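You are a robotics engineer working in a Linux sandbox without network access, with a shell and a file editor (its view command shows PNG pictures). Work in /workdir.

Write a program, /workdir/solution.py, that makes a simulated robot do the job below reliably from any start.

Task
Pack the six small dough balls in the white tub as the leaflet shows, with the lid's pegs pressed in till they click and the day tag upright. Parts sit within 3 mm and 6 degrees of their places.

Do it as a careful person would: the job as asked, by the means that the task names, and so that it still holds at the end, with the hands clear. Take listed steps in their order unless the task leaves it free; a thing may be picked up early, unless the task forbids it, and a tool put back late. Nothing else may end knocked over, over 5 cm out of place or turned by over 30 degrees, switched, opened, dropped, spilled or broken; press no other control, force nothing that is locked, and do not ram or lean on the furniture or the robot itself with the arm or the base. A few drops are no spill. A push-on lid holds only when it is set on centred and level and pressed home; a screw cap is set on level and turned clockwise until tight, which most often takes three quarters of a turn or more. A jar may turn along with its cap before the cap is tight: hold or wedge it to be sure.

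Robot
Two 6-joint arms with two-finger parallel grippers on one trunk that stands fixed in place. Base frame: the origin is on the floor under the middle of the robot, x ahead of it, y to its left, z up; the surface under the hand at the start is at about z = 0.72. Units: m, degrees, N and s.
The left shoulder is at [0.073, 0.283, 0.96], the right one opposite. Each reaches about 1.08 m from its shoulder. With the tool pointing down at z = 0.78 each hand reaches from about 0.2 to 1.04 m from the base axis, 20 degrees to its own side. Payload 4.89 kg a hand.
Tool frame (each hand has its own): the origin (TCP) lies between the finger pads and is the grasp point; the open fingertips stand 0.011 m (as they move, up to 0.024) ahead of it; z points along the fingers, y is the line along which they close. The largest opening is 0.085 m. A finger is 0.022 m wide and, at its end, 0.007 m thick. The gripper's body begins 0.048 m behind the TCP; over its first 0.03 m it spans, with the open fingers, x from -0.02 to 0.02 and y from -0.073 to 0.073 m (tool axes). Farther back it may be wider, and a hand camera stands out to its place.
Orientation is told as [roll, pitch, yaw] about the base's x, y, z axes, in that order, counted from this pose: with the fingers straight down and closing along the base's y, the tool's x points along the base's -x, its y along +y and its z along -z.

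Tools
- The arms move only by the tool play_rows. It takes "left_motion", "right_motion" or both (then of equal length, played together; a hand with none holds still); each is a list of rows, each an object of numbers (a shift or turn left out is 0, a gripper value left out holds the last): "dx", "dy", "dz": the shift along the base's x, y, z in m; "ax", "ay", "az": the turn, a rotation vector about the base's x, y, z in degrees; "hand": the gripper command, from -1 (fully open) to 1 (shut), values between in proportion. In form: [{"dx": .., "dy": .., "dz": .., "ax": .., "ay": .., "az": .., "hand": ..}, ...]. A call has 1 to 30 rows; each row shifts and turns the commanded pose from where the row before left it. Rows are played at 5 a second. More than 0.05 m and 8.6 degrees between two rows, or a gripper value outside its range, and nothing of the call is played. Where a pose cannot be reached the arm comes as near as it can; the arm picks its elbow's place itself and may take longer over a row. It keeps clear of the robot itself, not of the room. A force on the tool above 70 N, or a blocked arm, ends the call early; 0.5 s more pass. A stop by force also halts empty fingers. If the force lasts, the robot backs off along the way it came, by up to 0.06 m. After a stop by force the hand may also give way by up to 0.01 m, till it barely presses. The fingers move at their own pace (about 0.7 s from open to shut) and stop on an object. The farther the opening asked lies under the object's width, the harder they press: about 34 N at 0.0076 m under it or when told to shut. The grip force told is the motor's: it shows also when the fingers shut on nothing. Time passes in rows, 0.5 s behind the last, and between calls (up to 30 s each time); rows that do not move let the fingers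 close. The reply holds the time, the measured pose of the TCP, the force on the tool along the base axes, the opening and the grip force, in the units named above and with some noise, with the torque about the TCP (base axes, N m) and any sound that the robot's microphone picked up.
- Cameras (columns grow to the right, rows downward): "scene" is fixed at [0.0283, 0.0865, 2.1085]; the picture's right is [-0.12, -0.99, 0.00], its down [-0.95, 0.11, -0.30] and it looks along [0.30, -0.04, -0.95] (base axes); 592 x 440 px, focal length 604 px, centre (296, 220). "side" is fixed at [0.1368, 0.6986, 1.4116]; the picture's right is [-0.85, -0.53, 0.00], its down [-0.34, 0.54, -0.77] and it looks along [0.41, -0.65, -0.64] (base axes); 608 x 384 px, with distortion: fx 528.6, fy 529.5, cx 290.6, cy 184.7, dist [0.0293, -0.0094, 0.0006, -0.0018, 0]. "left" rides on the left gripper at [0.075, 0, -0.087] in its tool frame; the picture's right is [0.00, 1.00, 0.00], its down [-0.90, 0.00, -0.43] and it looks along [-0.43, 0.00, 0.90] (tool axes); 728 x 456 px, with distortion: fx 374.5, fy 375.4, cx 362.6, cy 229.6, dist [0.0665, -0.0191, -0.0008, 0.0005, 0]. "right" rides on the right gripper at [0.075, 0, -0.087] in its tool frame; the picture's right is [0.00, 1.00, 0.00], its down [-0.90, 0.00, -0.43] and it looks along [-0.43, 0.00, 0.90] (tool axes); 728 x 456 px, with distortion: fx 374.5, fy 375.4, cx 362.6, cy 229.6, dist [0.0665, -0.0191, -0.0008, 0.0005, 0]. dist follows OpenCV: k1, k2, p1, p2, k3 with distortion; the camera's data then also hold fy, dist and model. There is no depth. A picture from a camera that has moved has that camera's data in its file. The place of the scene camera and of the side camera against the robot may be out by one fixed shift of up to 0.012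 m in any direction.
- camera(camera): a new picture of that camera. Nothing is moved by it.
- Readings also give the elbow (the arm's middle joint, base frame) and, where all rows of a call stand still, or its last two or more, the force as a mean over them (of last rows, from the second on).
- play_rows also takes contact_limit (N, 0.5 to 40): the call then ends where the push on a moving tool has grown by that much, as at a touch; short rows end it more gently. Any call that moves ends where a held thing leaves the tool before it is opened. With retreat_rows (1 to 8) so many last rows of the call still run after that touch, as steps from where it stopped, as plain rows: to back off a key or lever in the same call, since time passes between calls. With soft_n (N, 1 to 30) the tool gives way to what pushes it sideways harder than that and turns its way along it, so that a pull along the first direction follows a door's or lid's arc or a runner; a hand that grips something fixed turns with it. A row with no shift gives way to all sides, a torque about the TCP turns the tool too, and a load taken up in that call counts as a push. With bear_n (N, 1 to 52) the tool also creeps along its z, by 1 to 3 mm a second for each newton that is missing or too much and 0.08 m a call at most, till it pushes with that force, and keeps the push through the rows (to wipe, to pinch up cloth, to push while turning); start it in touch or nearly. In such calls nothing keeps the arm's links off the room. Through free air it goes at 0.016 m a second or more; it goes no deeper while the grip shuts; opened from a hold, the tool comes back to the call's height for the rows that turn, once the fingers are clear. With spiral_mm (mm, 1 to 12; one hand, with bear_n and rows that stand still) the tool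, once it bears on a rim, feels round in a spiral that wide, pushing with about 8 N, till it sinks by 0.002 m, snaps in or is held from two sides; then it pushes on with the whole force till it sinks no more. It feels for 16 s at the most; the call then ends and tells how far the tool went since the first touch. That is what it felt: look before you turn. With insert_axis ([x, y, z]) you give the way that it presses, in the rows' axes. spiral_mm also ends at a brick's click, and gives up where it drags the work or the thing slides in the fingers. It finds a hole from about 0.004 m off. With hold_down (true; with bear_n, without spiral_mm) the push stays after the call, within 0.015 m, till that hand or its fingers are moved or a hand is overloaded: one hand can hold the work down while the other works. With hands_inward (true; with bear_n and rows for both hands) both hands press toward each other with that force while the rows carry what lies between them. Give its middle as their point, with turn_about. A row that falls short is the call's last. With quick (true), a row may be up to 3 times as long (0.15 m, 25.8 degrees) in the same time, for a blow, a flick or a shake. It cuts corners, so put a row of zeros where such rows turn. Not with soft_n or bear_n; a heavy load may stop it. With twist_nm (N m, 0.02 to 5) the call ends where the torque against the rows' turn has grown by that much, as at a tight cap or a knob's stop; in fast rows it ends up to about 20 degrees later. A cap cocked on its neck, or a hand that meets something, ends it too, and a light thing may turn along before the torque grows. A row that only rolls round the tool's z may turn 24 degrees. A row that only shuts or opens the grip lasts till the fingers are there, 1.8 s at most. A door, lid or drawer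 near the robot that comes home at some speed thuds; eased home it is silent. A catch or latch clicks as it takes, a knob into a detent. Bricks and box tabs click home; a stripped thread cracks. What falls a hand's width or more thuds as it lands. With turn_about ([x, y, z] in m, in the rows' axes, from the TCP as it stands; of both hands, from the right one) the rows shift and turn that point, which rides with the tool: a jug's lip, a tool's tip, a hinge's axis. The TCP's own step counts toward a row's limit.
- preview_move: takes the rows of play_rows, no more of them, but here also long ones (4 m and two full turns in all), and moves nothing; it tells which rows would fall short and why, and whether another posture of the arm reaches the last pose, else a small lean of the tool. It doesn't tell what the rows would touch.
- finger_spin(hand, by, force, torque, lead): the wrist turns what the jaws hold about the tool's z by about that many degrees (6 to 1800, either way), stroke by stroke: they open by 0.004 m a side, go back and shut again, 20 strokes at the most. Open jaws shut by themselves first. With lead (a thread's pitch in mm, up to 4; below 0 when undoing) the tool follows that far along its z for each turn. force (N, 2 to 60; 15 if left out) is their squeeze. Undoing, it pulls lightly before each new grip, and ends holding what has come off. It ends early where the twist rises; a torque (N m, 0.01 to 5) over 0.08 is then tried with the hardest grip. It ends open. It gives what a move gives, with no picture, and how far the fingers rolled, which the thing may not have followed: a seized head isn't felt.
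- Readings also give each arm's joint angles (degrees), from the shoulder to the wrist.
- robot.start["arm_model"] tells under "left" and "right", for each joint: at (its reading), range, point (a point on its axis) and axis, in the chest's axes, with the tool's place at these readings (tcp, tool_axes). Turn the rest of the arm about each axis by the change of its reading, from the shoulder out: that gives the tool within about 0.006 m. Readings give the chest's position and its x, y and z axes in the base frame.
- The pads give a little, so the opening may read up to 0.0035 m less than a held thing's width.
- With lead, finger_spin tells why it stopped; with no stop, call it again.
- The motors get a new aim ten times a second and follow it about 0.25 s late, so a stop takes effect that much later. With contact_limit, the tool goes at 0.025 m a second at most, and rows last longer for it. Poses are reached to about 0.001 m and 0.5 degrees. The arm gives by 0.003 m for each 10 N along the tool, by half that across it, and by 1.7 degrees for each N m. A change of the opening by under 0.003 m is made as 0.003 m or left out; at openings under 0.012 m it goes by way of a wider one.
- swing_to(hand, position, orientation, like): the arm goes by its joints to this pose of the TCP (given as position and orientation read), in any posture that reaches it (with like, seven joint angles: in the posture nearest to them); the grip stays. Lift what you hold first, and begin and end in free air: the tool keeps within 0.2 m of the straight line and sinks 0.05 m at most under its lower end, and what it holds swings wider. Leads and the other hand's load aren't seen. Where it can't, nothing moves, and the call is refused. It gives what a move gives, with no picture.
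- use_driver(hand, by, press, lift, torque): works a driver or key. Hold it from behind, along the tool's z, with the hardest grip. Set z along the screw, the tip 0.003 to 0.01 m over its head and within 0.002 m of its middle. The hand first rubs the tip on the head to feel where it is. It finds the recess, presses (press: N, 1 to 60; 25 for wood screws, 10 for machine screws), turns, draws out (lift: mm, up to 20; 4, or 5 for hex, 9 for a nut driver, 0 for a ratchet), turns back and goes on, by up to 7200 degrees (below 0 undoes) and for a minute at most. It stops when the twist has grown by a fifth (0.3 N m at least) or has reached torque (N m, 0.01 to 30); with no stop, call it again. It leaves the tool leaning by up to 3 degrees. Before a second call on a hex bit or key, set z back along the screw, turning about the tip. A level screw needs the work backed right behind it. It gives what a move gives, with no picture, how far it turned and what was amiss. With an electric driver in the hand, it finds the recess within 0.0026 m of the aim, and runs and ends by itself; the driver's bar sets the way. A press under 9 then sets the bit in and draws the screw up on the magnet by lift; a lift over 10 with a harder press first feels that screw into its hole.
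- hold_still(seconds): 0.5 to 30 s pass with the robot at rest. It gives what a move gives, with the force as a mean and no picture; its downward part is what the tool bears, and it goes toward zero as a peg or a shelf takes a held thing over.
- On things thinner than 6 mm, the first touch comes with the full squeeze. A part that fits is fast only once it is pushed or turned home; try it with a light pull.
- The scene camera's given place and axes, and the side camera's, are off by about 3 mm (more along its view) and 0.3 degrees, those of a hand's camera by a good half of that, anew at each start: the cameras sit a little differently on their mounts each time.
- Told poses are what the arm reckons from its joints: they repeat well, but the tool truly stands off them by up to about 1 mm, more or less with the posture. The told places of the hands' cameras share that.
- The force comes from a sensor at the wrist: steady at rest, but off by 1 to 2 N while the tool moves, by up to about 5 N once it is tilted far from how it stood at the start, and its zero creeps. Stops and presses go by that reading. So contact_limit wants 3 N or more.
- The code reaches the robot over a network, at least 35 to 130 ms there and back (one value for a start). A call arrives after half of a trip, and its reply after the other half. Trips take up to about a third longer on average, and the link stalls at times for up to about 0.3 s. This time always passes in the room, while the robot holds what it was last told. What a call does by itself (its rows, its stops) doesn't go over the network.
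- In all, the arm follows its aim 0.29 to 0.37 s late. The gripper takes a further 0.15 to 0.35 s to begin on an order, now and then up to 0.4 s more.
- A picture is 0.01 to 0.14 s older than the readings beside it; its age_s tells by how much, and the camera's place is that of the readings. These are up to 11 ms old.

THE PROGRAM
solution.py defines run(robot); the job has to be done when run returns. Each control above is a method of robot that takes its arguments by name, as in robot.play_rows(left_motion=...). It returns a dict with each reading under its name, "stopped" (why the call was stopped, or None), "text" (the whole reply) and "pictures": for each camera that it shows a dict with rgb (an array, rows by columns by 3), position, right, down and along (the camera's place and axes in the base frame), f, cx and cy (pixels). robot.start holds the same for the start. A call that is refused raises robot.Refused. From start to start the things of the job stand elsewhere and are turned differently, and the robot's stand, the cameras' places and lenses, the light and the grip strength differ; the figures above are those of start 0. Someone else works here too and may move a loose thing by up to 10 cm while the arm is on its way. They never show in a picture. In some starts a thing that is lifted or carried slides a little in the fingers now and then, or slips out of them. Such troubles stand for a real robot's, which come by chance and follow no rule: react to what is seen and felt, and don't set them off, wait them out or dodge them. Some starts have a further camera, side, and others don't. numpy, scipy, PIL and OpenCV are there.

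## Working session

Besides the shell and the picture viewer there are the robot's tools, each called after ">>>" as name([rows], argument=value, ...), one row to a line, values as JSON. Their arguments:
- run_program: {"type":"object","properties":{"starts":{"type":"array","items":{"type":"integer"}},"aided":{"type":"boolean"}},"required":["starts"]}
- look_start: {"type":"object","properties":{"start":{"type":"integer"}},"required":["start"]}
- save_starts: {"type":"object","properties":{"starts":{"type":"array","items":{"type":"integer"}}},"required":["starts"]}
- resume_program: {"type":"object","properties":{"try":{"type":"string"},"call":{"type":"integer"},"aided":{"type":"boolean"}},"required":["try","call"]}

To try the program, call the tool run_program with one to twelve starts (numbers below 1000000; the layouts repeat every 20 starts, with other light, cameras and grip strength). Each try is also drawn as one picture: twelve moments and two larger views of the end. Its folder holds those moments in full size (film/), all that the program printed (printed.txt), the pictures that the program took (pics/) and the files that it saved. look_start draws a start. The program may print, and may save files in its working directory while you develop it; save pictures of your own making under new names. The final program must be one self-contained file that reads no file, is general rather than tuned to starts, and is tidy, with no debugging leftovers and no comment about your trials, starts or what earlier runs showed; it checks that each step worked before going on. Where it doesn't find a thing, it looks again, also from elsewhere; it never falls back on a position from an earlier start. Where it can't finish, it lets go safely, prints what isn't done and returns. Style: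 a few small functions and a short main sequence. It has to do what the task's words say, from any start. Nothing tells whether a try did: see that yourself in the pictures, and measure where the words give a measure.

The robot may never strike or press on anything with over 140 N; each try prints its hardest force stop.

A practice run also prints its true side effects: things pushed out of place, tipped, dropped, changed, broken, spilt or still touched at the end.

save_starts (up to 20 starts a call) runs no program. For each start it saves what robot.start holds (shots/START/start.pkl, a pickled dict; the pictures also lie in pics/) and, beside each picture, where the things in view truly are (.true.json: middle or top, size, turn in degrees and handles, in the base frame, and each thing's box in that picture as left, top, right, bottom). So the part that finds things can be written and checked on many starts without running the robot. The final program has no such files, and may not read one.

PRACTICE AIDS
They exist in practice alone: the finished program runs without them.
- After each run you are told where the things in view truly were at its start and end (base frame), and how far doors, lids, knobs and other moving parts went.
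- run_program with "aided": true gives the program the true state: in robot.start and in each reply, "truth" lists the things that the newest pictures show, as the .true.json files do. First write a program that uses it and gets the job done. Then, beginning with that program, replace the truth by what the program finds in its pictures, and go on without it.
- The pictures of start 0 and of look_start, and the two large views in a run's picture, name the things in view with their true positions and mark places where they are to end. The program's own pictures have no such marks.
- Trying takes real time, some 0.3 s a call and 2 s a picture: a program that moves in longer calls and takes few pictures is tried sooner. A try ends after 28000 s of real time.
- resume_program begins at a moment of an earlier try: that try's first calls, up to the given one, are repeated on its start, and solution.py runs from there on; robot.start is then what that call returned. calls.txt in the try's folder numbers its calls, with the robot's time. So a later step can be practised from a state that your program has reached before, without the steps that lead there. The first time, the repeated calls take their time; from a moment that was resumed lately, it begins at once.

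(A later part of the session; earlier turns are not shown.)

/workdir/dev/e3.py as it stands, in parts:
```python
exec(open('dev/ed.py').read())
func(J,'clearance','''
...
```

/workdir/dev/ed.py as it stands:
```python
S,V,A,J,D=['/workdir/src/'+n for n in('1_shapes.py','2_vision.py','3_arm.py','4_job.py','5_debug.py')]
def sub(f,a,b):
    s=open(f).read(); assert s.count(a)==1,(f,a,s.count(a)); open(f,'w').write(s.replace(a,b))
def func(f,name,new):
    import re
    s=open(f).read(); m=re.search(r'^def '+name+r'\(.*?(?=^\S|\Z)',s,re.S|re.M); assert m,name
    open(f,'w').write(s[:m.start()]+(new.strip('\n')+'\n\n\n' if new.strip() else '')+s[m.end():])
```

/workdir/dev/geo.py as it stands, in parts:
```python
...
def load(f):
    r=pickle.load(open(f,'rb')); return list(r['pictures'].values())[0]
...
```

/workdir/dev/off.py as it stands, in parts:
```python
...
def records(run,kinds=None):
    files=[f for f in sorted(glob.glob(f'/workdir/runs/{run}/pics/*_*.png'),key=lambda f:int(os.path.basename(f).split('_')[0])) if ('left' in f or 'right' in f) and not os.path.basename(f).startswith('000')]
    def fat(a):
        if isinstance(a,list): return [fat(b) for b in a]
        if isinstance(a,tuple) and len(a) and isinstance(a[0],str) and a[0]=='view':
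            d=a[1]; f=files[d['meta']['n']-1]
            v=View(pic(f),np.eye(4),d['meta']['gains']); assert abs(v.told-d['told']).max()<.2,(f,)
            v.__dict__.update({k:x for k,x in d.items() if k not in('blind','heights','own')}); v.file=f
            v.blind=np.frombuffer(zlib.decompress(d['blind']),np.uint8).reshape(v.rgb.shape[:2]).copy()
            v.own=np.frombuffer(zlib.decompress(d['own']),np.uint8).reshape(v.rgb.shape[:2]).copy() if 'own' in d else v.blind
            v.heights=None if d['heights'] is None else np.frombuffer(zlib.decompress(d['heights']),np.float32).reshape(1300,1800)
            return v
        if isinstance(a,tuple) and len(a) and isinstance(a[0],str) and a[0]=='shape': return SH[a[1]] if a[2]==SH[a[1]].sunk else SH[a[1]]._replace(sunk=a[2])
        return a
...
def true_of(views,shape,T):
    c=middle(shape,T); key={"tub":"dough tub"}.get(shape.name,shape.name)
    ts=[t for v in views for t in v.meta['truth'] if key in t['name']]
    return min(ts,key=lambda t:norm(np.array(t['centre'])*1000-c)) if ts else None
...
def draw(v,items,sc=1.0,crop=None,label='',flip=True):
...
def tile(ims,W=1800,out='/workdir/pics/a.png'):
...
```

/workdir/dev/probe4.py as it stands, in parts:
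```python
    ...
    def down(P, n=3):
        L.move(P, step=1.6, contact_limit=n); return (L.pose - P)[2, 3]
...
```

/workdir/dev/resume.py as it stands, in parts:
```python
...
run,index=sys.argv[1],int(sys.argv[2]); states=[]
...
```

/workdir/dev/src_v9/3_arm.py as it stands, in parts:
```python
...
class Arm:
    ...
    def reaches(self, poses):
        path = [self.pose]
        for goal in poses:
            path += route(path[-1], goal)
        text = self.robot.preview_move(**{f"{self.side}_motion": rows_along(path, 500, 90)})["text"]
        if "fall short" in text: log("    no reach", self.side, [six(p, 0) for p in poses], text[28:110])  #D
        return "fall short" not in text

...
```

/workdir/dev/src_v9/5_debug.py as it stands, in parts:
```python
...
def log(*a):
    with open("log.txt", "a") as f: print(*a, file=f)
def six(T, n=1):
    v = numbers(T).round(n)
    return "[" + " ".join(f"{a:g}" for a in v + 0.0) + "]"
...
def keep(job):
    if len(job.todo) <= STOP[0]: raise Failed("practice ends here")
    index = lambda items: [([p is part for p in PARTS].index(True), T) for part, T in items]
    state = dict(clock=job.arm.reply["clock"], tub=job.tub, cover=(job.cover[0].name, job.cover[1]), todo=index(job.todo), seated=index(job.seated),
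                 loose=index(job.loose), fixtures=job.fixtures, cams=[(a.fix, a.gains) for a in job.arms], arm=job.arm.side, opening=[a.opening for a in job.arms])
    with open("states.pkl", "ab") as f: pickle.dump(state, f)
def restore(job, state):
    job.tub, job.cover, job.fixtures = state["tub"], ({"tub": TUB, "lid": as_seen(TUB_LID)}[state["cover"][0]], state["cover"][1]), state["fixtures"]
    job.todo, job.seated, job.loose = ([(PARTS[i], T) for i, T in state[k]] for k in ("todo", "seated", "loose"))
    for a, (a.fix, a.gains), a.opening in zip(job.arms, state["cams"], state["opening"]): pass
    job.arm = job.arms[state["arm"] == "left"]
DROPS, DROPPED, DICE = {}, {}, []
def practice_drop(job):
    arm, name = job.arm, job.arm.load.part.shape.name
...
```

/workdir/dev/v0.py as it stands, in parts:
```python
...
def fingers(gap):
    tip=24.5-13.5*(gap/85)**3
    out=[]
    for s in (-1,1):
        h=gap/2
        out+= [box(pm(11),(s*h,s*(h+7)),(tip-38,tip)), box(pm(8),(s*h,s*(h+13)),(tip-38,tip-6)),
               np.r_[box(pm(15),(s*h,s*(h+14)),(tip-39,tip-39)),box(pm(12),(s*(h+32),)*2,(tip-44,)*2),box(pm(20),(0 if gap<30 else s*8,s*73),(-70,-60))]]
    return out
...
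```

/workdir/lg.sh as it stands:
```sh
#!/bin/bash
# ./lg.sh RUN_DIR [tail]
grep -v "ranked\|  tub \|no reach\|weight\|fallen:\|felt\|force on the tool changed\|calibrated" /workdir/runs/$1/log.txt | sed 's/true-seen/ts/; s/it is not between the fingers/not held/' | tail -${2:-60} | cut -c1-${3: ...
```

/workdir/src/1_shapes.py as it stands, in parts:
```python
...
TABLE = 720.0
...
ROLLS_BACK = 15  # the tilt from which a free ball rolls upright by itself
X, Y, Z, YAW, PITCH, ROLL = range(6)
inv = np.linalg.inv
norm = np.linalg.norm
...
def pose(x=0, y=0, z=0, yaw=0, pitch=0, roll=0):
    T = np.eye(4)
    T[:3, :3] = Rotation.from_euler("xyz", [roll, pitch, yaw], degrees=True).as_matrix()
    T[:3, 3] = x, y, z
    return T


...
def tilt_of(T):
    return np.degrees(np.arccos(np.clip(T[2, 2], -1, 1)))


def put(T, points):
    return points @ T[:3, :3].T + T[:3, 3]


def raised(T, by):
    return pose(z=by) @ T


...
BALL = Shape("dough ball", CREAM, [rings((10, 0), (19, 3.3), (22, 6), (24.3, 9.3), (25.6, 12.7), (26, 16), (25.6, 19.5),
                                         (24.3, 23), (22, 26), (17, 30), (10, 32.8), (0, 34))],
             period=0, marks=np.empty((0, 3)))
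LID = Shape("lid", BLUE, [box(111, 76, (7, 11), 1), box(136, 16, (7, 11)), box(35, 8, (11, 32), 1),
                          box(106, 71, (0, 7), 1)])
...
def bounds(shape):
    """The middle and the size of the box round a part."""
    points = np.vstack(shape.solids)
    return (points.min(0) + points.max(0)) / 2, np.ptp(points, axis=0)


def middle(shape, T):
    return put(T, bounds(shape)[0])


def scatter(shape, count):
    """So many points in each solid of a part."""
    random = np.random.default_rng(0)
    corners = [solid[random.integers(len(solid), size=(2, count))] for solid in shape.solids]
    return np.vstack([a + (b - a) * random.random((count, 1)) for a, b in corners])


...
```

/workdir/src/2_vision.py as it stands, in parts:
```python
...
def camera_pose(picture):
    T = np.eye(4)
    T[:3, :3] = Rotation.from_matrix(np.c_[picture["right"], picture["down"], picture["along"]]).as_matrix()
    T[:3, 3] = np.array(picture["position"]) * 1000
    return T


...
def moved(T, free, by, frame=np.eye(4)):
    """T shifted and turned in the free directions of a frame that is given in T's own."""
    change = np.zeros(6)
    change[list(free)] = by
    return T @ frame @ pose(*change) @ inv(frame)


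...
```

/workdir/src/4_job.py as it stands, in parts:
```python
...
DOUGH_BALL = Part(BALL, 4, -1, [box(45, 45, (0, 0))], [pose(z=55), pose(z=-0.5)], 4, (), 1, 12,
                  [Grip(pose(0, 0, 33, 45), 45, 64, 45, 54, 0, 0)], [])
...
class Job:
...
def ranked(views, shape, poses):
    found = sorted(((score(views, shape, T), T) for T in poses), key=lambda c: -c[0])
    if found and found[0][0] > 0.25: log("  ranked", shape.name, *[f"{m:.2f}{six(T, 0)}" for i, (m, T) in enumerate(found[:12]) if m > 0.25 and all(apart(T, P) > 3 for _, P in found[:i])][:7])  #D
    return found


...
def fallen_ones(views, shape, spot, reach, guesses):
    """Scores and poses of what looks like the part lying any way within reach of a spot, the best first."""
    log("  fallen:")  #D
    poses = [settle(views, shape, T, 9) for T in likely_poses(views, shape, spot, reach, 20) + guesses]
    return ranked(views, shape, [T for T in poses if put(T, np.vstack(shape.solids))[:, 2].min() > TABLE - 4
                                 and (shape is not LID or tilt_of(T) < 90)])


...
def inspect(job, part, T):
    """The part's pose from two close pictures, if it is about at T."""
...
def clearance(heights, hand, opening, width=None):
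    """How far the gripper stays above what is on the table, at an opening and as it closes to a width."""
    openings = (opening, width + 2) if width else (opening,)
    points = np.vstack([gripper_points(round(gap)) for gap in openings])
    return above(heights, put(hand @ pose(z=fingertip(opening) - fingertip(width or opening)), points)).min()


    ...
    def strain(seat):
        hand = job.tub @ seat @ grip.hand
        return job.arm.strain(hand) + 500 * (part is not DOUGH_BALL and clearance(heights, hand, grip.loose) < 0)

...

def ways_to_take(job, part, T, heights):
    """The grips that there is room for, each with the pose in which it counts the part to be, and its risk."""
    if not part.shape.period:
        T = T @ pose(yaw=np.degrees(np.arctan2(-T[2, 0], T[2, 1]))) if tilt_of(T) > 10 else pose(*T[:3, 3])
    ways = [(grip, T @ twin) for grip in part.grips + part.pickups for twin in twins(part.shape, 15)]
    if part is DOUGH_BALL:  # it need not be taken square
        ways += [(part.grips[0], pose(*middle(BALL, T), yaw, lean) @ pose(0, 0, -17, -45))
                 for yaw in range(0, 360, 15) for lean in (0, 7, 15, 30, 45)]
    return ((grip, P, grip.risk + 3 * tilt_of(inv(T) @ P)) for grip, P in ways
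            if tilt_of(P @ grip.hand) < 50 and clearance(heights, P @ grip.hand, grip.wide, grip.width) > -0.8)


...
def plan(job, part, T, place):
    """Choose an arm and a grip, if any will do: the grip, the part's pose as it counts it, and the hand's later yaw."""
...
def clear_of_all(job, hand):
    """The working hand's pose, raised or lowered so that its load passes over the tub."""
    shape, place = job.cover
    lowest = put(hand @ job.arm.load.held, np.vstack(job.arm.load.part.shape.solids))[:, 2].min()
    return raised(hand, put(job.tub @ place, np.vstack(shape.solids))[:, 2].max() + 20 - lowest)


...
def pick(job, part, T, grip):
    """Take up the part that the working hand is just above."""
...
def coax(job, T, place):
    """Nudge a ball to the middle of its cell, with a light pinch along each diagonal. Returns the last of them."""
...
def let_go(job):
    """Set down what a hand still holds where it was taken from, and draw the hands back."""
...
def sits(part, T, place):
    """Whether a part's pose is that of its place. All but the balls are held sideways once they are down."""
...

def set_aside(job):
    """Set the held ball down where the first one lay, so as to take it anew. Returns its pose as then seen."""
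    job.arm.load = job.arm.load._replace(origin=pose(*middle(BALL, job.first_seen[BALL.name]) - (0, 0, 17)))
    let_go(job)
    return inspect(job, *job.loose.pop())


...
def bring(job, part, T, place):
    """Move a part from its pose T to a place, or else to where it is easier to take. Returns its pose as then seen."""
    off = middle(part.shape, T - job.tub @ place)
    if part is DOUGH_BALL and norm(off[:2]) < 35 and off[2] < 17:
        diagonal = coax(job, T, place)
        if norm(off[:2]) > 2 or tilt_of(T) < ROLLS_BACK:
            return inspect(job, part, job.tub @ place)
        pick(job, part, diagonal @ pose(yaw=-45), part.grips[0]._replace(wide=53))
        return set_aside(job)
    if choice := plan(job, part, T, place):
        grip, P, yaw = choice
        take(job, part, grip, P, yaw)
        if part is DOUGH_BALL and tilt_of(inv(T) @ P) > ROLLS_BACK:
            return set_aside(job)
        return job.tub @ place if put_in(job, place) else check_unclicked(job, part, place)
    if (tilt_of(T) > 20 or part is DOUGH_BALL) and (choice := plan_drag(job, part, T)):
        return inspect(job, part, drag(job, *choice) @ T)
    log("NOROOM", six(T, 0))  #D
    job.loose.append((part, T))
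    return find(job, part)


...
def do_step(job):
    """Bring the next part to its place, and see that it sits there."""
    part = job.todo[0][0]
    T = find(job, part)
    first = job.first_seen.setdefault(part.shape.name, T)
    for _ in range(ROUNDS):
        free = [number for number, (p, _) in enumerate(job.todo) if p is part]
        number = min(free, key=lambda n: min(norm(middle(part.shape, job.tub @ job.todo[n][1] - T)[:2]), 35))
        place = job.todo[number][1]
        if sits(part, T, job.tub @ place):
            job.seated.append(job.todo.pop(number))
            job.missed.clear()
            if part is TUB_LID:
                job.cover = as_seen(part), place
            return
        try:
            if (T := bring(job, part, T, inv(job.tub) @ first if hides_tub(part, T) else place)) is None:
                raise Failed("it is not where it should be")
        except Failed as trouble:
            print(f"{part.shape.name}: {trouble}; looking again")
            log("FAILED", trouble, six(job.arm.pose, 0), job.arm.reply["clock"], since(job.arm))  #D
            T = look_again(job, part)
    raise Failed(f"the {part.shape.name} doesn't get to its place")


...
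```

```bash
cd /workdir && python - <<'E'
exec(open('dev/ed.py').read())
sub(S,'''def scatter(shape, count):''','''def bottom(shape, T):
    return put(T, np.vstack(shape.solids))[:, 2].min()


def scatter(shape, count):''')
sub(J,'''    return ranked(views, shape, [T for T in poses if put(T, np.vstack(shape.solids))[:, 2].min() > TABLE - 4
                                 and (shape is not LID or tilt_of(T) < 90)])''','''    return ranked(views, shape, [T for T in poses if bottom(shape, T) > TABLE - 4 and (shape is not LID or tilt_of(T) < 90)])''')
sub(J,'''    lowest = put(hand @ job.arm.load.held, np.vstack(job.arm.load.part.shape.solids))[:, 2].min()
''','''    lowest = bottom(job.arm.load.part.shape, hand @ job.arm.load.held)
''')
sub(J,'''        ways += [(part.grips[0], pose(*middle(BALL, T), yaw, lean) @ pose(0, 0, -17, -45))
                 for yaw in range(0, 360, 15) for lean in (0, 7, 15, 30, 45)]
    return ((grip, P, grip.risk + 3 * tilt_of(inv(T) @ P)) for grip, P in ways''','''        ways += [(part.grips[0], P) for P in leanings(T)]
    return ((grip, P, grip.risk + 2 * tilt_of(inv(T) @ P)) for grip, P in ways''')
sub(J,'''def ways_to_take(job''','''def leanings(T):
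    """Poses of a ball with the same middle as at T, tipped about the line between the fingers."""
    return [pose(*middle(BALL, T), yaw, lean) @ pose(0, 0, -17, -45)
            for yaw in range(0, 360, 15) for lean in (0, 7, 15, 36, -36)]


def ways_to_take(job''')
func(J,'set_aside','''
def turned_over(T):
    return moved(T, [PITCH], [180], pose(*bounds(BALL)[0]))


def set_aside(job, T):
    """Set the ball that was taken at T down where the first one lay, nearer to upright. Returns its pose as then seen."""
    arm, heights, spot = job.arm, job.heights(), job.first_seen[BALL.name]
    grip, skew = arm.load.grip, inv(arm.load.origin) @ T
    ways = [raised(P, bottom(BALL, spot) - bottom(BALL, P @ skew)) for P in leanings(spot)]
    ways.sort(key=lambda P: 2 * tilt_of(P @ skew) + arm.strain(P @ grip.hand))
    origin = next((P for P in ways if clearance(heights, P @ grip.hand, grip.loose) > 0 and arm.reaches([P @ grip.hand])),
                  arm.load.origin)
    arm.load, expected = arm.load._replace(origin=origin), origin @ skew
    log("  set aside", round(tilt_of(T)), "->", round(tilt_of(expected)), six(origin @ grip.hand, 0))  #D
    let_go(job)
    T = inspect(job, job.loose.pop()[0], expected)
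    return turned_over(T) if T is not None and tilt_of(inv(expected) @ T) > 90 else T


def in_cell(part, T, place):
    off = middle(BALL, T - place)
    return part is DOUGH_BALL and norm(off[:2]) < 35 and off[2] < 17


def mend_ball(job, T, place):
    """Centre a ball in its cell; if it is there and not upright, take it out. Returns its pose as then seen."""
    centred = norm(middle(BALL, T - job.tub @ place)[:2]) < 2
    diagonal = coax(job, T, place)
    if not centred or tilt_of(T) < ROLLS_BACK:
        return inspect(job, DOUGH_BALL, job.tub @ place)
    level = raised(diagonal @ pose(yaw=-45), bottom(BALL, raised(T, -middle(BALL, T)[2])) * -1 - 17)
    pick(job, DOUGH_BALL, level, DOUGH_BALL.grips[0]._replace(wide=53))
    return set_aside(job, T)
''')
sub(J,"    level = raised(diagonal @ pose(yaw=-45), bottom(BALL, raised(T, -middle(BALL, T)[2])) * -1 - 17)\n    pick(job, DOUGH_BALL, level,","    pick(job, DOUGH_BALL, diagonal @ pose(yaw=-45),")
s=open(J).read()
a=s.index("    off = middle(part.shape, T - job.tub @ place)\n    if part is DOUGH_BALL and norm"); b=s.index("    if choice := plan(job, part, T, place):")
s=s[:a]+"    if in_cell(part, T, job.tub @ place):\n        return mend_ball(job, T, place)\n"+s[b:]
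open(J,'w').write(s)
sub(J,"            return set_aside(job)\n","            return set_aside(job, T)\n")
sub(J,'''        if sits(part, T, job.tub @ place):''','''        if in_cell(part, T, job.tub @ place) and bottom(BALL, T) > (job.tub @ place)[2, 3] + 1.8:
            T = turned_over(T)  # a ball that is upside down seems to hover
        if sits(part, T, job.tub @ place):''')
E
sed -n '/^def turned_over/,/^def hides_tub/p;/^def bring/,/^def look_again/p' src/4_job.py; cat dev/resume.py; grep -n STEP runs/037_start204/log.txt runs/037_start236/log.txt | cut -c1-60
```

```text
def turned_over(T):
    return moved(T, [PITCH], [180], pose(*bounds(BALL)[0]))


def set_aside(job, T):
    """Set the ball that was taken at T down where the first one lay, nearer to upright. Returns its pose as then seen."""
    arm, heights, spot = job.arm, job.heights(), job.first_seen[BALL.name]
    grip, skew = arm.load.grip, inv(arm.load.origin) @ T
    ways = [raised(P, bottom(BALL, spot) - bottom(BALL, P @ skew)) for P in leanings(spot)]
    ways.sort(key=lambda P: 2 * tilt_of(P @ skew) + arm.strain(P @ grip.hand))
    origin = next((P for P in ways if clearance(heights, P @ grip.hand, grip.loose) > 0 and arm.reaches([P @ grip.hand])),
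                  arm.load.origin)
    arm.load, expected = arm.load._replace(origin=origin), origin @ skew
    log("  set aside", round(tilt_of(T)), "->", round(tilt_of(expected)), six(origin @ grip.hand, 0))  #D
    let_go(job)
    T = inspect(job, job.loose.pop()[0], expected)
    return turned_over(T) if T is not None and tilt_of(inv(expected) @ T) > 90 else T


def in_cell(part, T, place):
    off = middle(BALL, T - place)
    return part is DOUGH_BALL and norm(off[:2]) < 35 and off[2] < 17


def mend_ball(job, T, place):
    """Centre a ball in its cell; if it is there and not upright, take it out. Returns its pose as then seen."""
    centred = norm(middle(BALL, T - job.tub @ place)[:2]) < 2
    diagonal = coax(job, T, place)
    if not centred or tilt_of(T) < ROLLS_BACK:
        return inspect(job, DOUGH_BALL, job.tub @ place)
    pick(job, DOUGH_BALL, diagonal @ pose(yaw=-45), DOUGH_BALL.grips[0]._replace(wide=53))
    return set_aside(job, T)


def hides_tub(part, T):
def bring(job, part, T, place):
    """Move a part from its pose T to a place, or else to where it is easier to take. Returns its pose as then seen."""
    if in_cell(part, T, job.tub @ place):
        return mend_ball(job, T, place)
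    if choice := plan(job, part, T, place):
        grip, P, yaw = choice
        take(job, part, grip, P, yaw)
        if part is DOUGH_BALL and tilt_of(inv(T) @ P) > ROLLS_BACK:
            return set_aside(job, T)
        return job.tub @ place if put_in(job, place) else check_unclicked(job, part, place)
    if (tilt_of(T) > 20 or part is DOUGH_BALL) and (choice := plan_drag(job, part, T)):
        return inspect(job, part, drag(job, *choice) @ T)
    log("NOROOM", six(T, 0))  #D
    job.loose.append((part, T))
    return find(job, part)


def look_again(job, part):
"""python dev/resume.py RUN STEP_INDEX [extra code]: builds a solution.py that goes on from that step; prints the call number."""
import sys,pickle,base64,glob
run,index=sys.argv[1],int(sys.argv[2]); states=[]
with open(f'/workdir/runs/{run}/states.pkl','rb') as f:
    while True:
        try: states.append(pickle.load(f))
        except EOFError: break
st=states[index]
calls=[l.split() for l in open(f'/workdir/runs/{run}/calls.txt')]
n=max(int(c[0]) for c in calls if float(c[1])<=st['clock']+0.051 and c[3]!='preview_move')
src="".join(open(f).read() for f in sorted(glob.glob('/workdir/src/[1-5]*.py')))
src=src.replace('''    job = Job(robot)
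    try:
        find_tub(job)
        for arm in (job.other, job.arm):
            calibrate_camera(job, arm)
''','''    job = Job(Primed(robot))
    restore(job, STATE)
    try:
''')
src+=f"\nimport base64\nSTATE = pickle.loads(base64.b64decode({base64.b64encode(pickle.dumps(st))!r}))\n"+"\n".join(sys.argv[3:])+"\n"
open('/workdir/solution.py','w').write(src); print('call',n,'clock',st['clock'],'todo',[i for i,_ in st['todo']])
runs/037_start204/log.txt:6:STEP long divider 70.7
runs/037_start204/log.txt:28:STEP short divider 159.7
runs/037_start204/log.txt:42:STEP short divider 214.1
runs/037_start204/log.txt:56:STEP dough ball 266.0
runs/037_start204/log.txt:102:STEP dough ball 442.4
runs/037_start204/log.txt:116:STEP dough ball 505.0
runs/037_start204/log.txt:149:STEP dough ball 630.1
runs/037_start204/log.txt:175:STEP dough ball 748.5
runs/037_start204/log.txt:208:STEP dough ball 903.7
runs/037_start204/log.txt:327:STEP lid 1151.7
runs/037_start236/log.txt:6:STEP long divider 70.2
runs/037_start236/log.txt:32:STEP short divider 170.3
runs/037_start236/log.txt:46:STEP short divider 223.9
runs/037_start236/log.txt:62:STEP dough ball 274.8
runs/037_start236/log.txt:96:STEP dough ball 405.0
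runs/037_start236/log.txt:191:STEP dough ball 804.2
runs/037_start236/log.txt:219:STEP dough ball 920.0
runs/037_start236/log.txt:236:STEP dough ball 985.0
runs/037_start236/log.txt:262:STEP dough ball 1092.7
runs/037_start236/log.txt:309:STEP lid 1229.4
```

```bash
cd /workdir && python - <<'E'
exec(open('dev/ed.py').read())
func(J,'turned_over','''
def turned_over(T):
    """The pose of a ball that is upside down, and so seems to hover upright at T."""
    return raised(moved(T, [PITCH], [180], pose(*bounds(BALL)[0])), -3)
''')
sub(J,"            T = turned_over(T)  # a ball that is upside down seems to hover\n","            T = turned_over(T)\n")
sub(D,"opening=[a.opening for a in job.arms])","opening=[a.opening for a in job.arms], first_seen=job.first_seen, ball_fell=job.ball_fell)")
sub(D,'''    job.arm = job.arms[state["arm"] == "left"]
''','''    job.arm = job.arms[state["arm"] == "left"]
    job.first_seen, job.ball_fell = state.get("first_seen", {}), state.get("ball_fell", False)
''')
E
grep -m1 "inspect dough" runs/037_start204/log.txt runs/037_start236/log.txt
python dev/resume.py 037_start204 9 "STATE.update(ball_fell=True, first_seen={'dough ball': pose(375, 238, 724)})"
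```

```text
runs/037_start204/log.txt:  inspect dough ball [379.8 317.5 724 0 0 0] level 0.95 | true-seen [ 0.2 -0.5  0. ] tilt 0
runs/037_start236/log.txt:  inspect dough ball [478.5 209.3 724 0 0 0] level 0.97 | true-seen [-0.5 -1.3  0. ] tilt 0
call 757 clock 1151.7 todo [3]
```

```bash
cd /workdir && python dev/resume.py 037_start204 9 "STATE.update(ball_fell=True, first_seen={'dough ball': pose(379.8, 317.5, 724)})"
```

```text
call 757 clock 1151.7 todo [3]
```

>>> resume_program(try="runs/037_start204", call=757, aided=true)

```text
start 204: the program ran to its end; ended at 1268 s after 80 calls; force stops 0; side effects: none; picture: runs/038_start204/film.png
truly, at the start (base frame, m): white dough tub middle [0.439, 0.0, 0.746], turned -89.0 degrees; long divider middle [0.314, -0.042, 0.743], turned -90.0 degrees; short divider middle [0.279, -0.041, 0.743], turned -90.0 degrees; short divider middle [0.243, -0.041, 0.743], turned -90.0 degrees; small dough ball middle [0.301, 0.323, 0.741], turned 86.0 degrees; small dough ball middle [0.295, 0.243, 0.741], turned 136.0 degrees; small dough ball middle [0.38, 0.317, 0.741], turned -174.0 degrees; small dough ball middle [0.375, 0.238, 0.741], turned -124.0 degrees; small dough ball middle [0.46, 0.312, 0.741], turned -74.0 degrees; small dough ball middle [0.455, 0.232, 0.741], turned -24.0 degrees; blue tub lid middle [0.478, -0.243, 0.736], turned 0.0 degrees; yellow day tag middle [0.278, -0.28, 0.748], turned -84.0 degrees; red locking peg middle [0.267, -0.183, 0.741], turned 96.0 degrees; red locking peg middle [0.272, -0.226, 0.741], turned 96.0 degrees; leaflet middle [0.688, 0.107, 0.841], turned -84.0 degrees; oiled steel tray middle [0.378, 0.278, 0.724], turned -94.0 degrees
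truly, at the end (base frame, m): white dough tub middle [0.436, -0.002, 0.746], turned -89.0 degrees; long divider middle [0.446, -0.002, 0.741], turned -89.0 degrees; short divider middle [0.446, -0.038, 0.741], turned -179.0 degrees; short divider middle [0.445, 0.033, 0.741], turned -179.0 degrees; small dough ball middle [0.408, 0.068, 0.741], turned 45.0 degrees; small dough ball middle [0.482, -0.001, 0.741], turned 108.0 degrees; small dough ball middle [0.408, -0.003, 0.741], turned 92.0 degrees; small dough ball middle [0.408, -0.075, 0.741], turned 128.0 degrees; small dough ball middle [0.481, 0.07, 0.741], turned -121.0 degrees; small dough ball middle [0.484, -0.073, 0.741], turned -54.0 degrees; blue tub lid middle [0.445, -0.003, 0.781], turned 91.0 degrees; yellow day tag middle [0.278, -0.28, 0.748], turned -84.0 degrees; red locking peg middle [0.267, -0.183, 0.741], turned 96.0 degrees; red locking peg middle [0.272, -0.226, 0.741], turned 96.0 degrees; brown takeaway box back wall middle [0.49, -0.588, 0.721], turned to -0.0 degrees (shut 90.0, open 0.0); brown takeaway box left back ear middle [0.367, -0.589, 0.721], turned to 0.0 degrees (shut 90.0, open 0.0)
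truly, parts that move: brown takeaway box back wall turns from 90 (shut) to 0 (open) degrees: -0 at the start, -0 to -0 on the way, -0 at the end; brown takeaway box left back ear turns from 90 (shut) to 0 (open) degrees: 0 at the start, 0 to 0 on the way, 0 at the end; brown takeaway box lid flap turns from 90 (shut) to 0 (open) degrees: 0 at the start, 0 to 0 on the way, 0 at the end; brown takeaway box lid turns from 90 (shut) to 0 (open) degrees: 0 at the start, 0 to 0 on the way, 0 at the end
The tub is packed.
```

```bash
cd /workdir && ./lg.sh 038_start204 40 160
```

```text
  inspect dough ball [409.7 -2.9 726.5 70.1 -2.3 -6.7] FREE 0.97 | ts [ 0.4 -0.2 -2.3] tilt 180
  SITS? [ 0.2 -0.4  2.3] 7.1
  inspect dough ball [483.3 -73.1 724 -88.8 0 0] level 0.95 | ts [0.7 0.1 0. ] tilt 0
  SITS? [-0.  -0.1  0. ] 0.0
  inspect dough ball [410.6 -74.3 726.9 103.7 0.5 -10.4] FREE 0.98 | ts [ 0.4 -0.1 -2.6] tilt 180
  SITS? [ 0.3 -1.9  2.6] 10.5
  inspect dough ball [481.7 -0.8 724 -88.8 0 0] level 0.9 | ts [ 0.3 -0.2  0. ] tilt 0
  SITS? [-0.4 -0.1  0. ] 0.0
  inspect dough ball [480.3 70.4 724 -88.8 0 0] level 0.89 | ts [ 0.7 -0.4  0. ] tilt 0
  SITS? [ 0.3 -0.3  0. ] 0.0
  inspect dough ball [407.5 68.8 724 -88.8 0 0] level 0.93 | ts [ 0.5 -0.8  0. ] tilt 0
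  SITS? [0.4 0.9 0. ] 0.0
STEP lid 1188.3
 SURVEY lid [ 474. -238.]
  inspect lid [478.2 -243.6 720 -179.8 0 0] level 0.97 | ts [-0.2  0.6  0. ] tilt 0
  options right 2 6[0 0 38 0 0 0] 145[0 0 38 0 0 0]
  last look [0 -0.3 0 0 0 0] 0.98 1.0 | ts [-0.2  0.9  0. ] tilt 0
  gripped 0 15.8 31.8 [ 0.5  0.5 -0.7]
    depth [-0.   0.1  0. ] False
  inspect lid [445.3 -3.1 765 -88.9 0 0] level 0.98 | ts [-0.3  0.1  0. ] tilt 0
  SITS? [ 0.3 -0.2  0. ] 0.0
```

```bash
cd /workdir && python - <<'E'
exec(open('dev/ed.py').read())
sub(J,'''        if in_cell(part, T, job.tub @ place) and bottom(BALL, T) > (job.tub @ place)[2, 3] + 1.8:
''','''        if in_cell(part, T, job.tub @ place) and hovers(T, job.tub @ place):
''')
sub(J,'''def turned_over(T):
    """The pose of a ball that is upside down, and so seems to hover upright at T."""
''','''def hovers(T, place):
    """Whether a ball seems to be clear of its cell's floor, as it does when it is upside down."""
    return middle(BALL, T - place)[2] > (1.7 if tilt_of(T) < ROLLS_BACK else 4.2)


def turned_over(T):
    """The pose of a ball that is upside down, and seems to hover upright at T."""
''')
E
python dev/resume.py 037_start204 9 "STATE.update(ball_fell=True, first_seen={'dough ball': pose(379.8, 317.5, 724)})"
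```

```text
call 757 clock 1151.7 todo [3]
```

>>> resume_program(try="runs/037_start204", call=757, aided=true)

```text
start 204: the program ran to its end; ended at 2408 s after 718 calls; force stops 0; side effects: none; picture: runs/039_start204/film.png
truly, at the start (base frame, m): white dough tub middle [0.439, 0.0, 0.746], turned -89.0 degrees; long divider middle [0.314, -0.042, 0.743], turned -90.0 degrees; short divider middle [0.279, -0.041, 0.743], turned -90.0 degrees; short divider middle [0.243, -0.041, 0.743], turned -90.0 degrees; small dough ball middle [0.301, 0.323, 0.741], turned 86.0 degrees; small dough ball middle [0.295, 0.243, 0.741], turned 136.0 degrees; small dough ball middle [0.38, 0.317, 0.741], turned -174.0 degrees; small dough ball middle [0.375, 0.238, 0.741], turned -124.0 degrees; small dough ball middle [0.46, 0.312, 0.741], turned -74.0 degrees; small dough ball middle [0.455, 0.232, 0.741], turned -24.0 degrees; blue tub lid middle [0.478, -0.243, 0.736], turned 0.0 degrees; yellow day tag middle [0.278, -0.28, 0.748], turned -84.0 degrees; red locking peg middle [0.267, -0.183, 0.741], turned 96.0 degrees; red locking peg middle [0.272, -0.226, 0.741], turned 96.0 degrees; leaflet middle [0.688, 0.107, 0.841], turned -84.0 degrees; oiled steel tray middle [0.378, 0.278, 0.724], turned -94.0 degrees
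truly, at the end (base frame, m): white dough tub middle [0.436, -0.002, 0.746], turned -89.0 degrees; long divider middle [0.446, -0.002, 0.741], turned -89.0 degrees; short divider middle [0.446, -0.038, 0.741], turned -179.0 degrees; short divider middle [0.445, 0.034, 0.741], turned -179.0 degrees; small dough ball middle [0.408, 0.068, 0.741], turned 45.0 degrees; small dough ball middle [0.482, -0.001, 0.741], turned 108.0 degrees; small dough ball middle [0.382, 0.32, 0.741], turned -150.0 degrees; small dough ball middle [0.409, -0.003, 0.741], turned 31.0 degrees; small dough ball middle [0.481, 0.07, 0.741], turned -121.0 degrees; small dough ball middle [0.484, -0.073, 0.741], turned -54.0 degrees; blue tub lid middle [0.478, -0.243, 0.736], turned 0.0 degrees; yellow day tag middle [0.278, -0.28, 0.748], turned -84.0 degrees; red locking peg middle [0.267, -0.183, 0.741], turned 96.0 degrees; red locking peg middle [0.272, -0.226, 0.741], turned 96.0 degrees; brown takeaway box back wall middle [0.49, -0.588, 0.721], turned to -0.0 degrees (shut 90.0, open 0.0); brown takeaway box left back ear middle [0.367, -0.589, 0.721], turned to 0.0 degrees (shut 90.0, open 0.0)
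truly, parts that move: brown takeaway box back wall turns from 90 (shut) to 0 (open) degrees: -0 at the start, -0 to -0 on the way, -0 at the end; brown takeaway box left back ear turns from 90 (shut) to 0 (open) degrees: 0 at the start, 0 to 0 on the way, 0 at the end
dough ball: the left arm was stopped on its way; looking again
dough ball: it is not where it should be; looking again
Stopped: the dough ball doesn't get to its place. Not in place: dough ball, dough ball, dough ball, lid
```

```bash
cd /workdir && ./lg.sh 039_start204 100 150
```

```text
  last look [-0.4 -0.3 0 0 0 0] 0.95 1.0 | ts [ 1.3  0.7 -1.2] tilt 0
  gripped 45 46.1 4.5 [-0.3 -0.7  3.1]
    ! left row 9 (left hand): the held thing left the tool; the comman [] [403.2 52.5 825.8 -36.1 0.3 0] [ 0.  -0.4 -0.9] 45.7
FAILED the left arm was stopped on its way [403 52 826 -36 0 0] 1368.4 | since grasp 7.6 s 333 mm
 SURVEY dough ball [403.  52.]
  inspect dough ball [407.7 68.5 724 0 0 0] level 0.9 | ts [ 0.3 -0.5  0. ] tilt 0
  SITS? [0.9 0.9 0. ] 0.0
  inspect dough ball [480.2 70.6 724 0 0 0] level 0.86 | ts [ 0.8 -0.6  0. ] tilt 0
  SITS? [ 0.2 -0.3  0. ] 0.0
  inspect dough ball [481.5 -0.8 724 0 0 0] level 0.88 | ts [ 0.5 -0.2  0. ] tilt 0
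  SITS? [-0.5 -0.4  0. ] 0.0
  inspect dough ball [410.4 -74.6 726.7 107.7 2 -8.7] FREE 0.97 | ts [ 0.3 -0.1 -2.5] tilt 180
  SITS? [ 0.3 -1.8 -0.5] 171.1
    coax 1.5 2.6 [-0.6 -1.1  1.3]
    coax 1.0 2.8 [ 0.3 -0.3  0.2]
  gripped 45 46.1 4.5 [-0.8  0.7  2.1]
  set aside 171 -> 171 [380 318 758 60 0 0]
    ! left row 3 (left hand): the held thing left the tool; the comman [] [380.3 316.7 779.9 59.8 0.1 -0.1] [ 0.  -0.6  0.1] 45.7
  inspect dough ball [379.7 316.6 761.1 126.8 0 0] FREE 0.99 | ts [ 0.3  0.4 -4.1] tilt 180
  options left 118 325[0 0 33 45 0 0] 325[0 0 33 45 0 0]
  last look [2.6 -0.6 0 0 0 0] 0.28 1.0 | ts [-1.7  1.   0.5] tilt 180
  gripped 45 46.1 2.5 [ 1.4  0.2 -0.8]
  set aside 180 -> 144 [380 318 760 60 0 0]
  inspect dough ball [381.6 319.6 765.1 -95.8 26.9 13.7] FREE 0.92 | ts [ 1.2  1.4 -2.9] tilt 144
  options left 115 268[0 0 33 45 0 0] 268[0 0 33 45 0 0]
  last look [3.7 -0.5 0 0 0 0] 0.5 1.0 | ts [-1.3 -0.3  2.3] tilt 144
    ! left row 3 (left hand): the held thing left the tool; the comman [] [386.2 321 787.7 45.3 36 0] [ 0.   1.8 -0.6] 49.7
    ! left row 3 (left hand): the held thing left the tool; the comman [] [386.4 321.1 788.1 45.3 36 0] [-0.2  1.7 -0.6] 46.8
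  gripped 45 46.8 4.6 [-0.2  1.5 -1. ]
  set aside 150 -> 114 [380 318 765 15 0 0]
    ! left row 13 (left hand): the held thing left the tool; the comma [] [379.9 318.2 795.9 15 0.1 0] [ 0.  -0.3  0.8] 46.1
    ! left row 6 (left hand): the held thing left the tool; the comman [] [379.7 317.1 779.5 15 0.2 0.1] [0.3 0.4 1.6] 45.7
  inspect dough ball [383.1 321.5 765.1 -110.2 25.9 19.5] FREE 0.92 | ts [ 1.7  1.1 -2.5] tilt 144
  options left 114 262[0 0 33 45 0 0] 262[0 0 33 45 0 0]
  last look [2.6 0.3 0 0 0 0] 0.89 1.0 | ts [-0.  -0.2  2.1] tilt 144
  gripped 45 45.7 3.4 [ 1.1  1.7 -0.6]
  set aside 148 -> 112 [380 318 765 15 0 0]
    ! left row 3 (left hand): the held thing left the tool; the comman [] [379.8 317.4 787.9 14.9 0.1 -0.1] [-0.2 -0.4  2.4] 45.7
  inspect dough ball [384.8 324.6 774.1 -72.3 14.6 57.1] FREE 0.59 | ts [ 3.1  1.9 -2. ] tilt 107
  options left 115 209[0 0 33 45 0 0] 210[0 0 33 45 0 0]
  last look [3.1 -0.1 0 0 0 0] 0.41 1.0 | ts [0.8 0.8 2.9] tilt 107
  gripped 45 45.4 3.2 [ 1.3  1.7 -1.1]
  set aside 122 -> 86 [380 318 766 15 0 0]
    ! left row 3 (left hand): the held thing left the tool; the comman [] [379.9 317.1 790 15.3 0.1 0] [ 0.1 -0.3  2.1] 45.7
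  inspect dough ball [392.9 321.7 782.8 -72.5 15.1 90] FREE 0.7 | ts [ 3.3  0.4 -0.8] tilt 80
  options left 118 145[0 0 33 45 0 0] 148[0 0 33 45 0 0]
  last look [2.6 -0.3 0 0 0 0] 0.61 1.0 | ts [1.2 0.1 3.8] tilt 80
  gripped 45 45.7 3.5 [ 1.   0.2 -0.4]
  set aside 90 -> 54 [380 318 764 15 0 0]
  inspect dough ball [378.4 321.4 729.6 -170.4 0 0] FREE 0.14 | ts [ 3.6 -1.4 -5.6] tilt 0
FAILED it is not where it should be [383 249 832 0 0 0] 1815.7 
 SURVEY dough ball [383. 249.]
  inspect dough ball [290.8 300.5 731.5 79.5 23.6 16.3] FREE 0.96 | ts [-0.7 -0.1 -2.4] tilt 144
  options left 128 29[0 0 33 45 0 0] 30[0 0 33 45 0 0]
  last look [0.4 0.4 0 0 0 0] 0.94 1.0 | ts [-0.8 -0.6 -2.2] tilt 144
  gripped 45 45.7 4.3 [0.6 1.2 1.3]
    depth [ 0.2 -0.4  3.8] False
  inspect dough ball [406.9 1 726.7 -177.1 5.5 -1] FREE 0.96 | ts [ 0.7 -0.7 -2.6] tilt 180
  SITS? [-3.2 -2.7 -0.4] 174.4
    coax 4.1 3.4 [ 0.5 -0.6  0.6]
    coax 0.3 2.8 [ 0.2 -0.6  0.1]
  inspect dough ball [408.4 -2.2 726.6 -177.5 5.2 -1.1] FREE 0.97 | ts [ 0.1 -0.4 -2.5] tilt 180
  SITS? [ 0.  -1.3 -0.5] 174.7
    coax 1.1 3.4 [ 0.  -0.4  0.2]
    ! left row 3 (left hand): the held thing left the tool; the comman [] [408.3 -3.1 760.7 45.9 -0.3 0.2] [ 0.  -0.4  0.3] 47.2
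    coax 0.8 3.8 [-0.4 -0.3  1.3]
  gripped 45 46.4 3.4 [-0.4  0.2  3. ]
  set aside 175 -> 175 [408 -2 757 46 0 0]
  inspect dough ball [409.2 -2.7 726.2 -174.3 5.5 -0.4] FREE 0.94 | ts [ 0.4 -0.  -2.1] tilt 180
  SITS? [ 0.3 -0.5 -0.9] 174.5
    coax 1.0 3.3 [ 0.3 -0.5  2. ]
    coax 0.1 2.6 [ 0.5 -0.1  1.2]
  gripped 45 46.4 2.6 [ 0.3 -0.2  2.7]
  set aside 174 -> 174 [408 -2 757 46 0 0]
  inspect dough ball [408.1 -2.4 726.6 -85.9 0 0] FREE 0.99 | ts [-0.1 -0.6 -2.6] tilt 180
  SITS? [-0.1 -0.1 -0.4] 180.0
    coax 0.3 2.9 [1.1 0.1 0.7]
    coax 0.0 2.7 [ 0.5 -0.4  0.7]
  gripped 45 46.4 2.5 [ 0.4 -0.4  1.6]
  set aside 180 -> 180 [408 -3 757 46 0 0]
  inspect dough ball [407.3 -3.2 726.8 10.2 0 0] FREE 0.97 | ts [ 0.7 -0.8 -2.8] tilt 180
  SITS? [ 0.6 -0.8 -0.2] 180.0
    coax 1.2 2.3 [-0.4  0.4  2.5]
    coax 0.1 1.9 [ 0.4 -0.1  1.1]
    ! left row 3 (left hand): the held thing left the tool; the comman [] [408 -1.9 756.8 46.2 0.3 0.2] [ 0.8 -0.7 -0.9] 46.4
  gripped 45 46.1 2.3 [ 1.  -0.7 -0.6]
  set aside 180 -> 180 [408 -2 757 46 0 0]
  inspect dough ball [409.3 -2.4 726.8 175.8 4.3 -1.4] FREE 0.98 | ts [ 1.  -0.3 -2.8] tilt 180
  SITS? [ 0.2 -0.  -0.2] 175.5
    coax 0.4 2.1 [0.4 0.2 0.1]
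    coax 0.1 2.7 [0.4 0.  0.1]
  gripped 45 46.1 2.6 [ 0.1 -0.5  1.2]
  set aside 175 -> 175 [408 -2 757 46 0 0]
  inspect dough ball [409.3 -2.2 726.5 175.8 5.1 -1] FREE 0.98 | ts [ 0.2 -0.6 -2.4] tilt 180
  SITS? [-0.2 -0.1 -0.6] 174.8
    coax 0.2 2.2 [-0.2 -0.6  0.9]
    coax 0.1 0.1 [ 0.3 -0.3 -0.1]
  gripped 45 45.7 3.3 [-0.7 -0.3  3. ]
  set aside 175 -> 175 [408 -2 757 -44 0 0]
  inspect dough ball [409.8 -2.8 726.8 81.1 -1.8 -5.9] FREE 0.99 | ts [ 1.   0.  -2.7] tilt 180
```

```bash
cd /workdir && cat > dev/b7.py <<'E'
exec(open('/workdir/dev/off.py').read())
ims=[]
for k,a in records(sys.argv[1],['inspect']):
    views,shape,T=a
    if shape.name!='dough ball' or norm(T[:2,3]-(380,318))>25: continue
    t=true_of(views,shape,T); P=pose(*np.array(t['centre'])*1000-(0,0,17))
    ims.append(draw(views[0],[(BALL,P)],1.3,(290,250),f"{len(ims)} tilt {t['tilt']}"))
tile(ims[:12],1750)
E
python dev/b7.py 039_start204; grep -n "no reach\|set aside" runs/039_start204/log.txt | head -20 | cut -c1-170
```

```text
14:    no reach left ['[375 326 759 -60 -36 0]'] row 3, 4 (row 3: the arm would meet the robot's body; short by 0.084 m and 28.0 de
15:  set aside 174 -> 140 [377 308 759 75 -36 0]
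25:    no reach left ['[375 326 764 -60 -36 0]'] row 4, 5 (row 4: the arm would meet the robot's body; short by 0.002 m and 28.0 de
26:  set aside 152 -> 80 [377 308 764 75 -36 0]
38:    no reach left ['[375 326 756 -60 -36 0]'] row 4, 5 (row 4: the arm would meet the robot's body; short by 0.002 m and 31.0 de
39:  set aside 74 -> 9 [377 308 756 75 -36 0]
81:  set aside 171 -> 171 [380 318 758 60 0 0]
98:  set aside 180 -> 144 [380 318 760 60 0 0]
116:  set aside 150 -> 114 [380 318 765 15 0 0]
133:  set aside 148 -> 112 [380 318 765 15 0 0]
150:  set aside 122 -> 86 [380 318 766 15 0 0]
167:  set aside 90 -> 54 [380 318 764 15 0 0]
220:  set aside 175 -> 175 [408 -2 757 46 0 0]
234:  set aside 174 -> 174 [408 -2 757 46 0 0]
248:  set aside 180 -> 180 [408 -3 757 46 0 0]
263:  set aside 180 -> 180 [408 -2 757 46 0 0]
277:  set aside 175 -> 175 [408 -2 757 46 0 0]
291:  set aside 175 -> 175 [408 -2 757 -44 0 0]Traceback (most recent call last):
  File "/workdir/dev/b7.py", line 3, in <module>
    for k,a in records(sys.argv[1],['inspect']):
               ~~~~~~~^^^^^^^^^^^^^^^^^^^^^^^^^
  File "<string>", line 28, in records
  File "<string>", line 13, in fat
  File "<string>", line 13, in fat
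  File "<string>", line 16, in fat
AssertionError: ('/workdir/runs/039_start204/pics/819_right.png',)
```

```bash
cd /workdir && ls runs/039_start204/pics | head -6; python - <<'E'
s=open('/workdir/dev/off.py').read()
s=s.replace("            d=a[1]; f=files[d['meta']['n']-1]\n","""            d=a[1]
            if not shift: shift.append(next(k for k in range(-3,len(files)) if 0<=d['meta']['n']-1+k<len(files) and abs(camera_pose(json.load(open(files[d['meta']['n']-1+k][:-4]+'.json')))-d['told']).max()<1e-6))
            f=files[d['meta']['n']-1+shift[0]]
""").replace("    def fat(a):","    shift=[]\n    def fat(a):")
open('/workdir/dev/off.py','w').write(s)
E
python dev/b7.py 039_start204; sed -n 1,84p runs/039_start204/log.txt | grep -v "ranked\|  tub\|weight\|fallen:\|felt\|coax\|SITS" | sed 's/true-seen/ts/' | cut -c1-150
```

```text
1036_left.json
1036_left.png
1038_left.json
1038_left.png
1043_left.json
1043_left.png
  inspect dough ball [409.3 -2.7 726.7 4.2 -5.8 -0.2] FREE 0.92 | ts [ 0.5 -0.3 -2.6] tilt 180
  gripped 45 46.1 2.8 [-0.3 -0.8  1.1]
    no reach left ['[375 326 759 -60 -36 0]'] row 3, 4 (row 3: the arm would meet the robot's body; short by 0.084 m and 28.0 de
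  set aside 174 -> 140 [377 308 759 75 -36 0]
  inspect dough ball [382.6 323.2 731.8 57.5 -27.9 4.6] FREE 0.98 | ts [ 0.5  1.2 -2.7] tilt 144
  options left 117 272[0 0 33 45 0 0] 273[0 0 33 45 0 0]
  last look [2.5 0.1 0 0 0 0] 0.91 1.0 | ts [-0.4 -0.6  1.7] tilt 144
  gripped 45 46.4 3.8 [-0.5  2.6  2. ]
    no reach left ['[375 326 764 -60 -36 0]'] row 4, 5 (row 4: the arm would meet the robot's body; short by 0.002 m and 28.0 de
  set aside 152 -> 80 [377 308 764 75 -36 0]
    ! left row 14 (left hand): the force on the tool changed by as muc [] [377.9 307.7 764.7 74.5 -35.9 0.3] [-0.4 -2.7  2.2] 46.1
  inspect dough ball [381.3 300.1 747.9 85 73.8 0.7] FREE 0.7 | ts [ 1.1 -0.3 -2.7] tilt 80
  options left 120 118[0 0 33 45 0 0] 118[0 0 33 45 0 0]
  last look [1.5 -0.7 0 0 0 0] 0.25 1.0 | ts [ 0.1 -1.4 -1.8] tilt 80
    ! left row 3 (left hand): the held thing left the tool; the comman [] [386.1 325.7 763.5 74.9 36.3 -0.1] [-1.6  2.1 -0.9] 54.4
  gripped 45 45.7 2.8 [-1.4  2.3  0.8]
    no reach left ['[375 326 756 -60 -36 0]'] row 4, 5 (row 4: the arm would meet the robot's body; short by 0.002 m and 31.0 de
  set aside 74 -> 9 [377 308 756 75 -36 0]
    ! left row 14 (left hand): the force on the tool changed by as muc [] [377.9 308.7 757.4 74.8 -36.1 -0.3] [-1.1 -3.   0.6] 45.4
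  inspect dough ball [381.1 318.6 725.2 177.1 0 0] FREE 0.98 | ts [ 0.9  0.4 -1.2] tilt 0
  options left 144 1[0 0 33 45 0 0] 1[0 0 33 45 0 0]
  last look [-0.4 -0.3 0 0 0 0] 0.95 1.0 | ts [ 1.3  0.7 -1.2] tilt 0
  gripped 45 46.1 4.5 [-0.3 -0.7  3.1]
    ! left row 9 (left hand): the held thing left the tool; the comman [] [403.2 52.5 825.8 -36.1 0.3 0] [ 0.  -0.4 -0.9] 45.7
FAILED the left arm was stopped on its way [403 52 826 -36 0 0] 1368.4 | since grasp 7.6 s 333 mm
    ! left row 13 (left hand): the force on the tool changed by as muc [] [382.1 318.6 763.9 -0.1 0 -0.2] [-0.3 -0.4 -1.4] 45.7
    ! left row 13 (left hand): the force on the tool changed by as muc [] [380.9 319.5 763 -0.1 0 0.3] [ 0.  -0.5 -1.2] 45.7
 SURVEY dough ball [403.  52.]
  inspect dough ball [407.7 68.5 724 0 0 0] level 0.9 | ts [ 0.3 -0.5  0. ] tilt 0
  inspect dough ball [480.2 70.6 724 0 0 0] level 0.86 | ts [ 0.8 -0.6  0. ] tilt 0
  inspect dough ball [481.5 -0.8 724 0 0 0] level 0.88 | ts [ 0.5 -0.2  0. ] tilt 0
  inspect dough ball [410.4 -74.6 726.7 107.7 2 -8.7] FREE 0.97 | ts [ 0.3 -0.1 -2.5] tilt 180
  gripped 45 46.1 4.5 [-0.8  0.7  2.1]
  set aside 171 -> 171 [380 318 758 60 0 0]
    ! left row 3 (left hand): the held thing left the tool; the comman [] [380.3 316.7 779.9 59.8 0.1 -0.1] [ 0.  -0.6  0.1] 45.7
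    ! left row 4 (left hand): the force on the tool changed by as much [] [380.2 316.6 777.8 59.8 0 -0.1] [ 0.1 -0.1 -1.1] 46.1
    ! left row 5 (left hand): the force on the tool changed by as much [] [379 318.6 777.2 59.8 0 -0.1] [-0.7  0.5  0.9] 46.1
```

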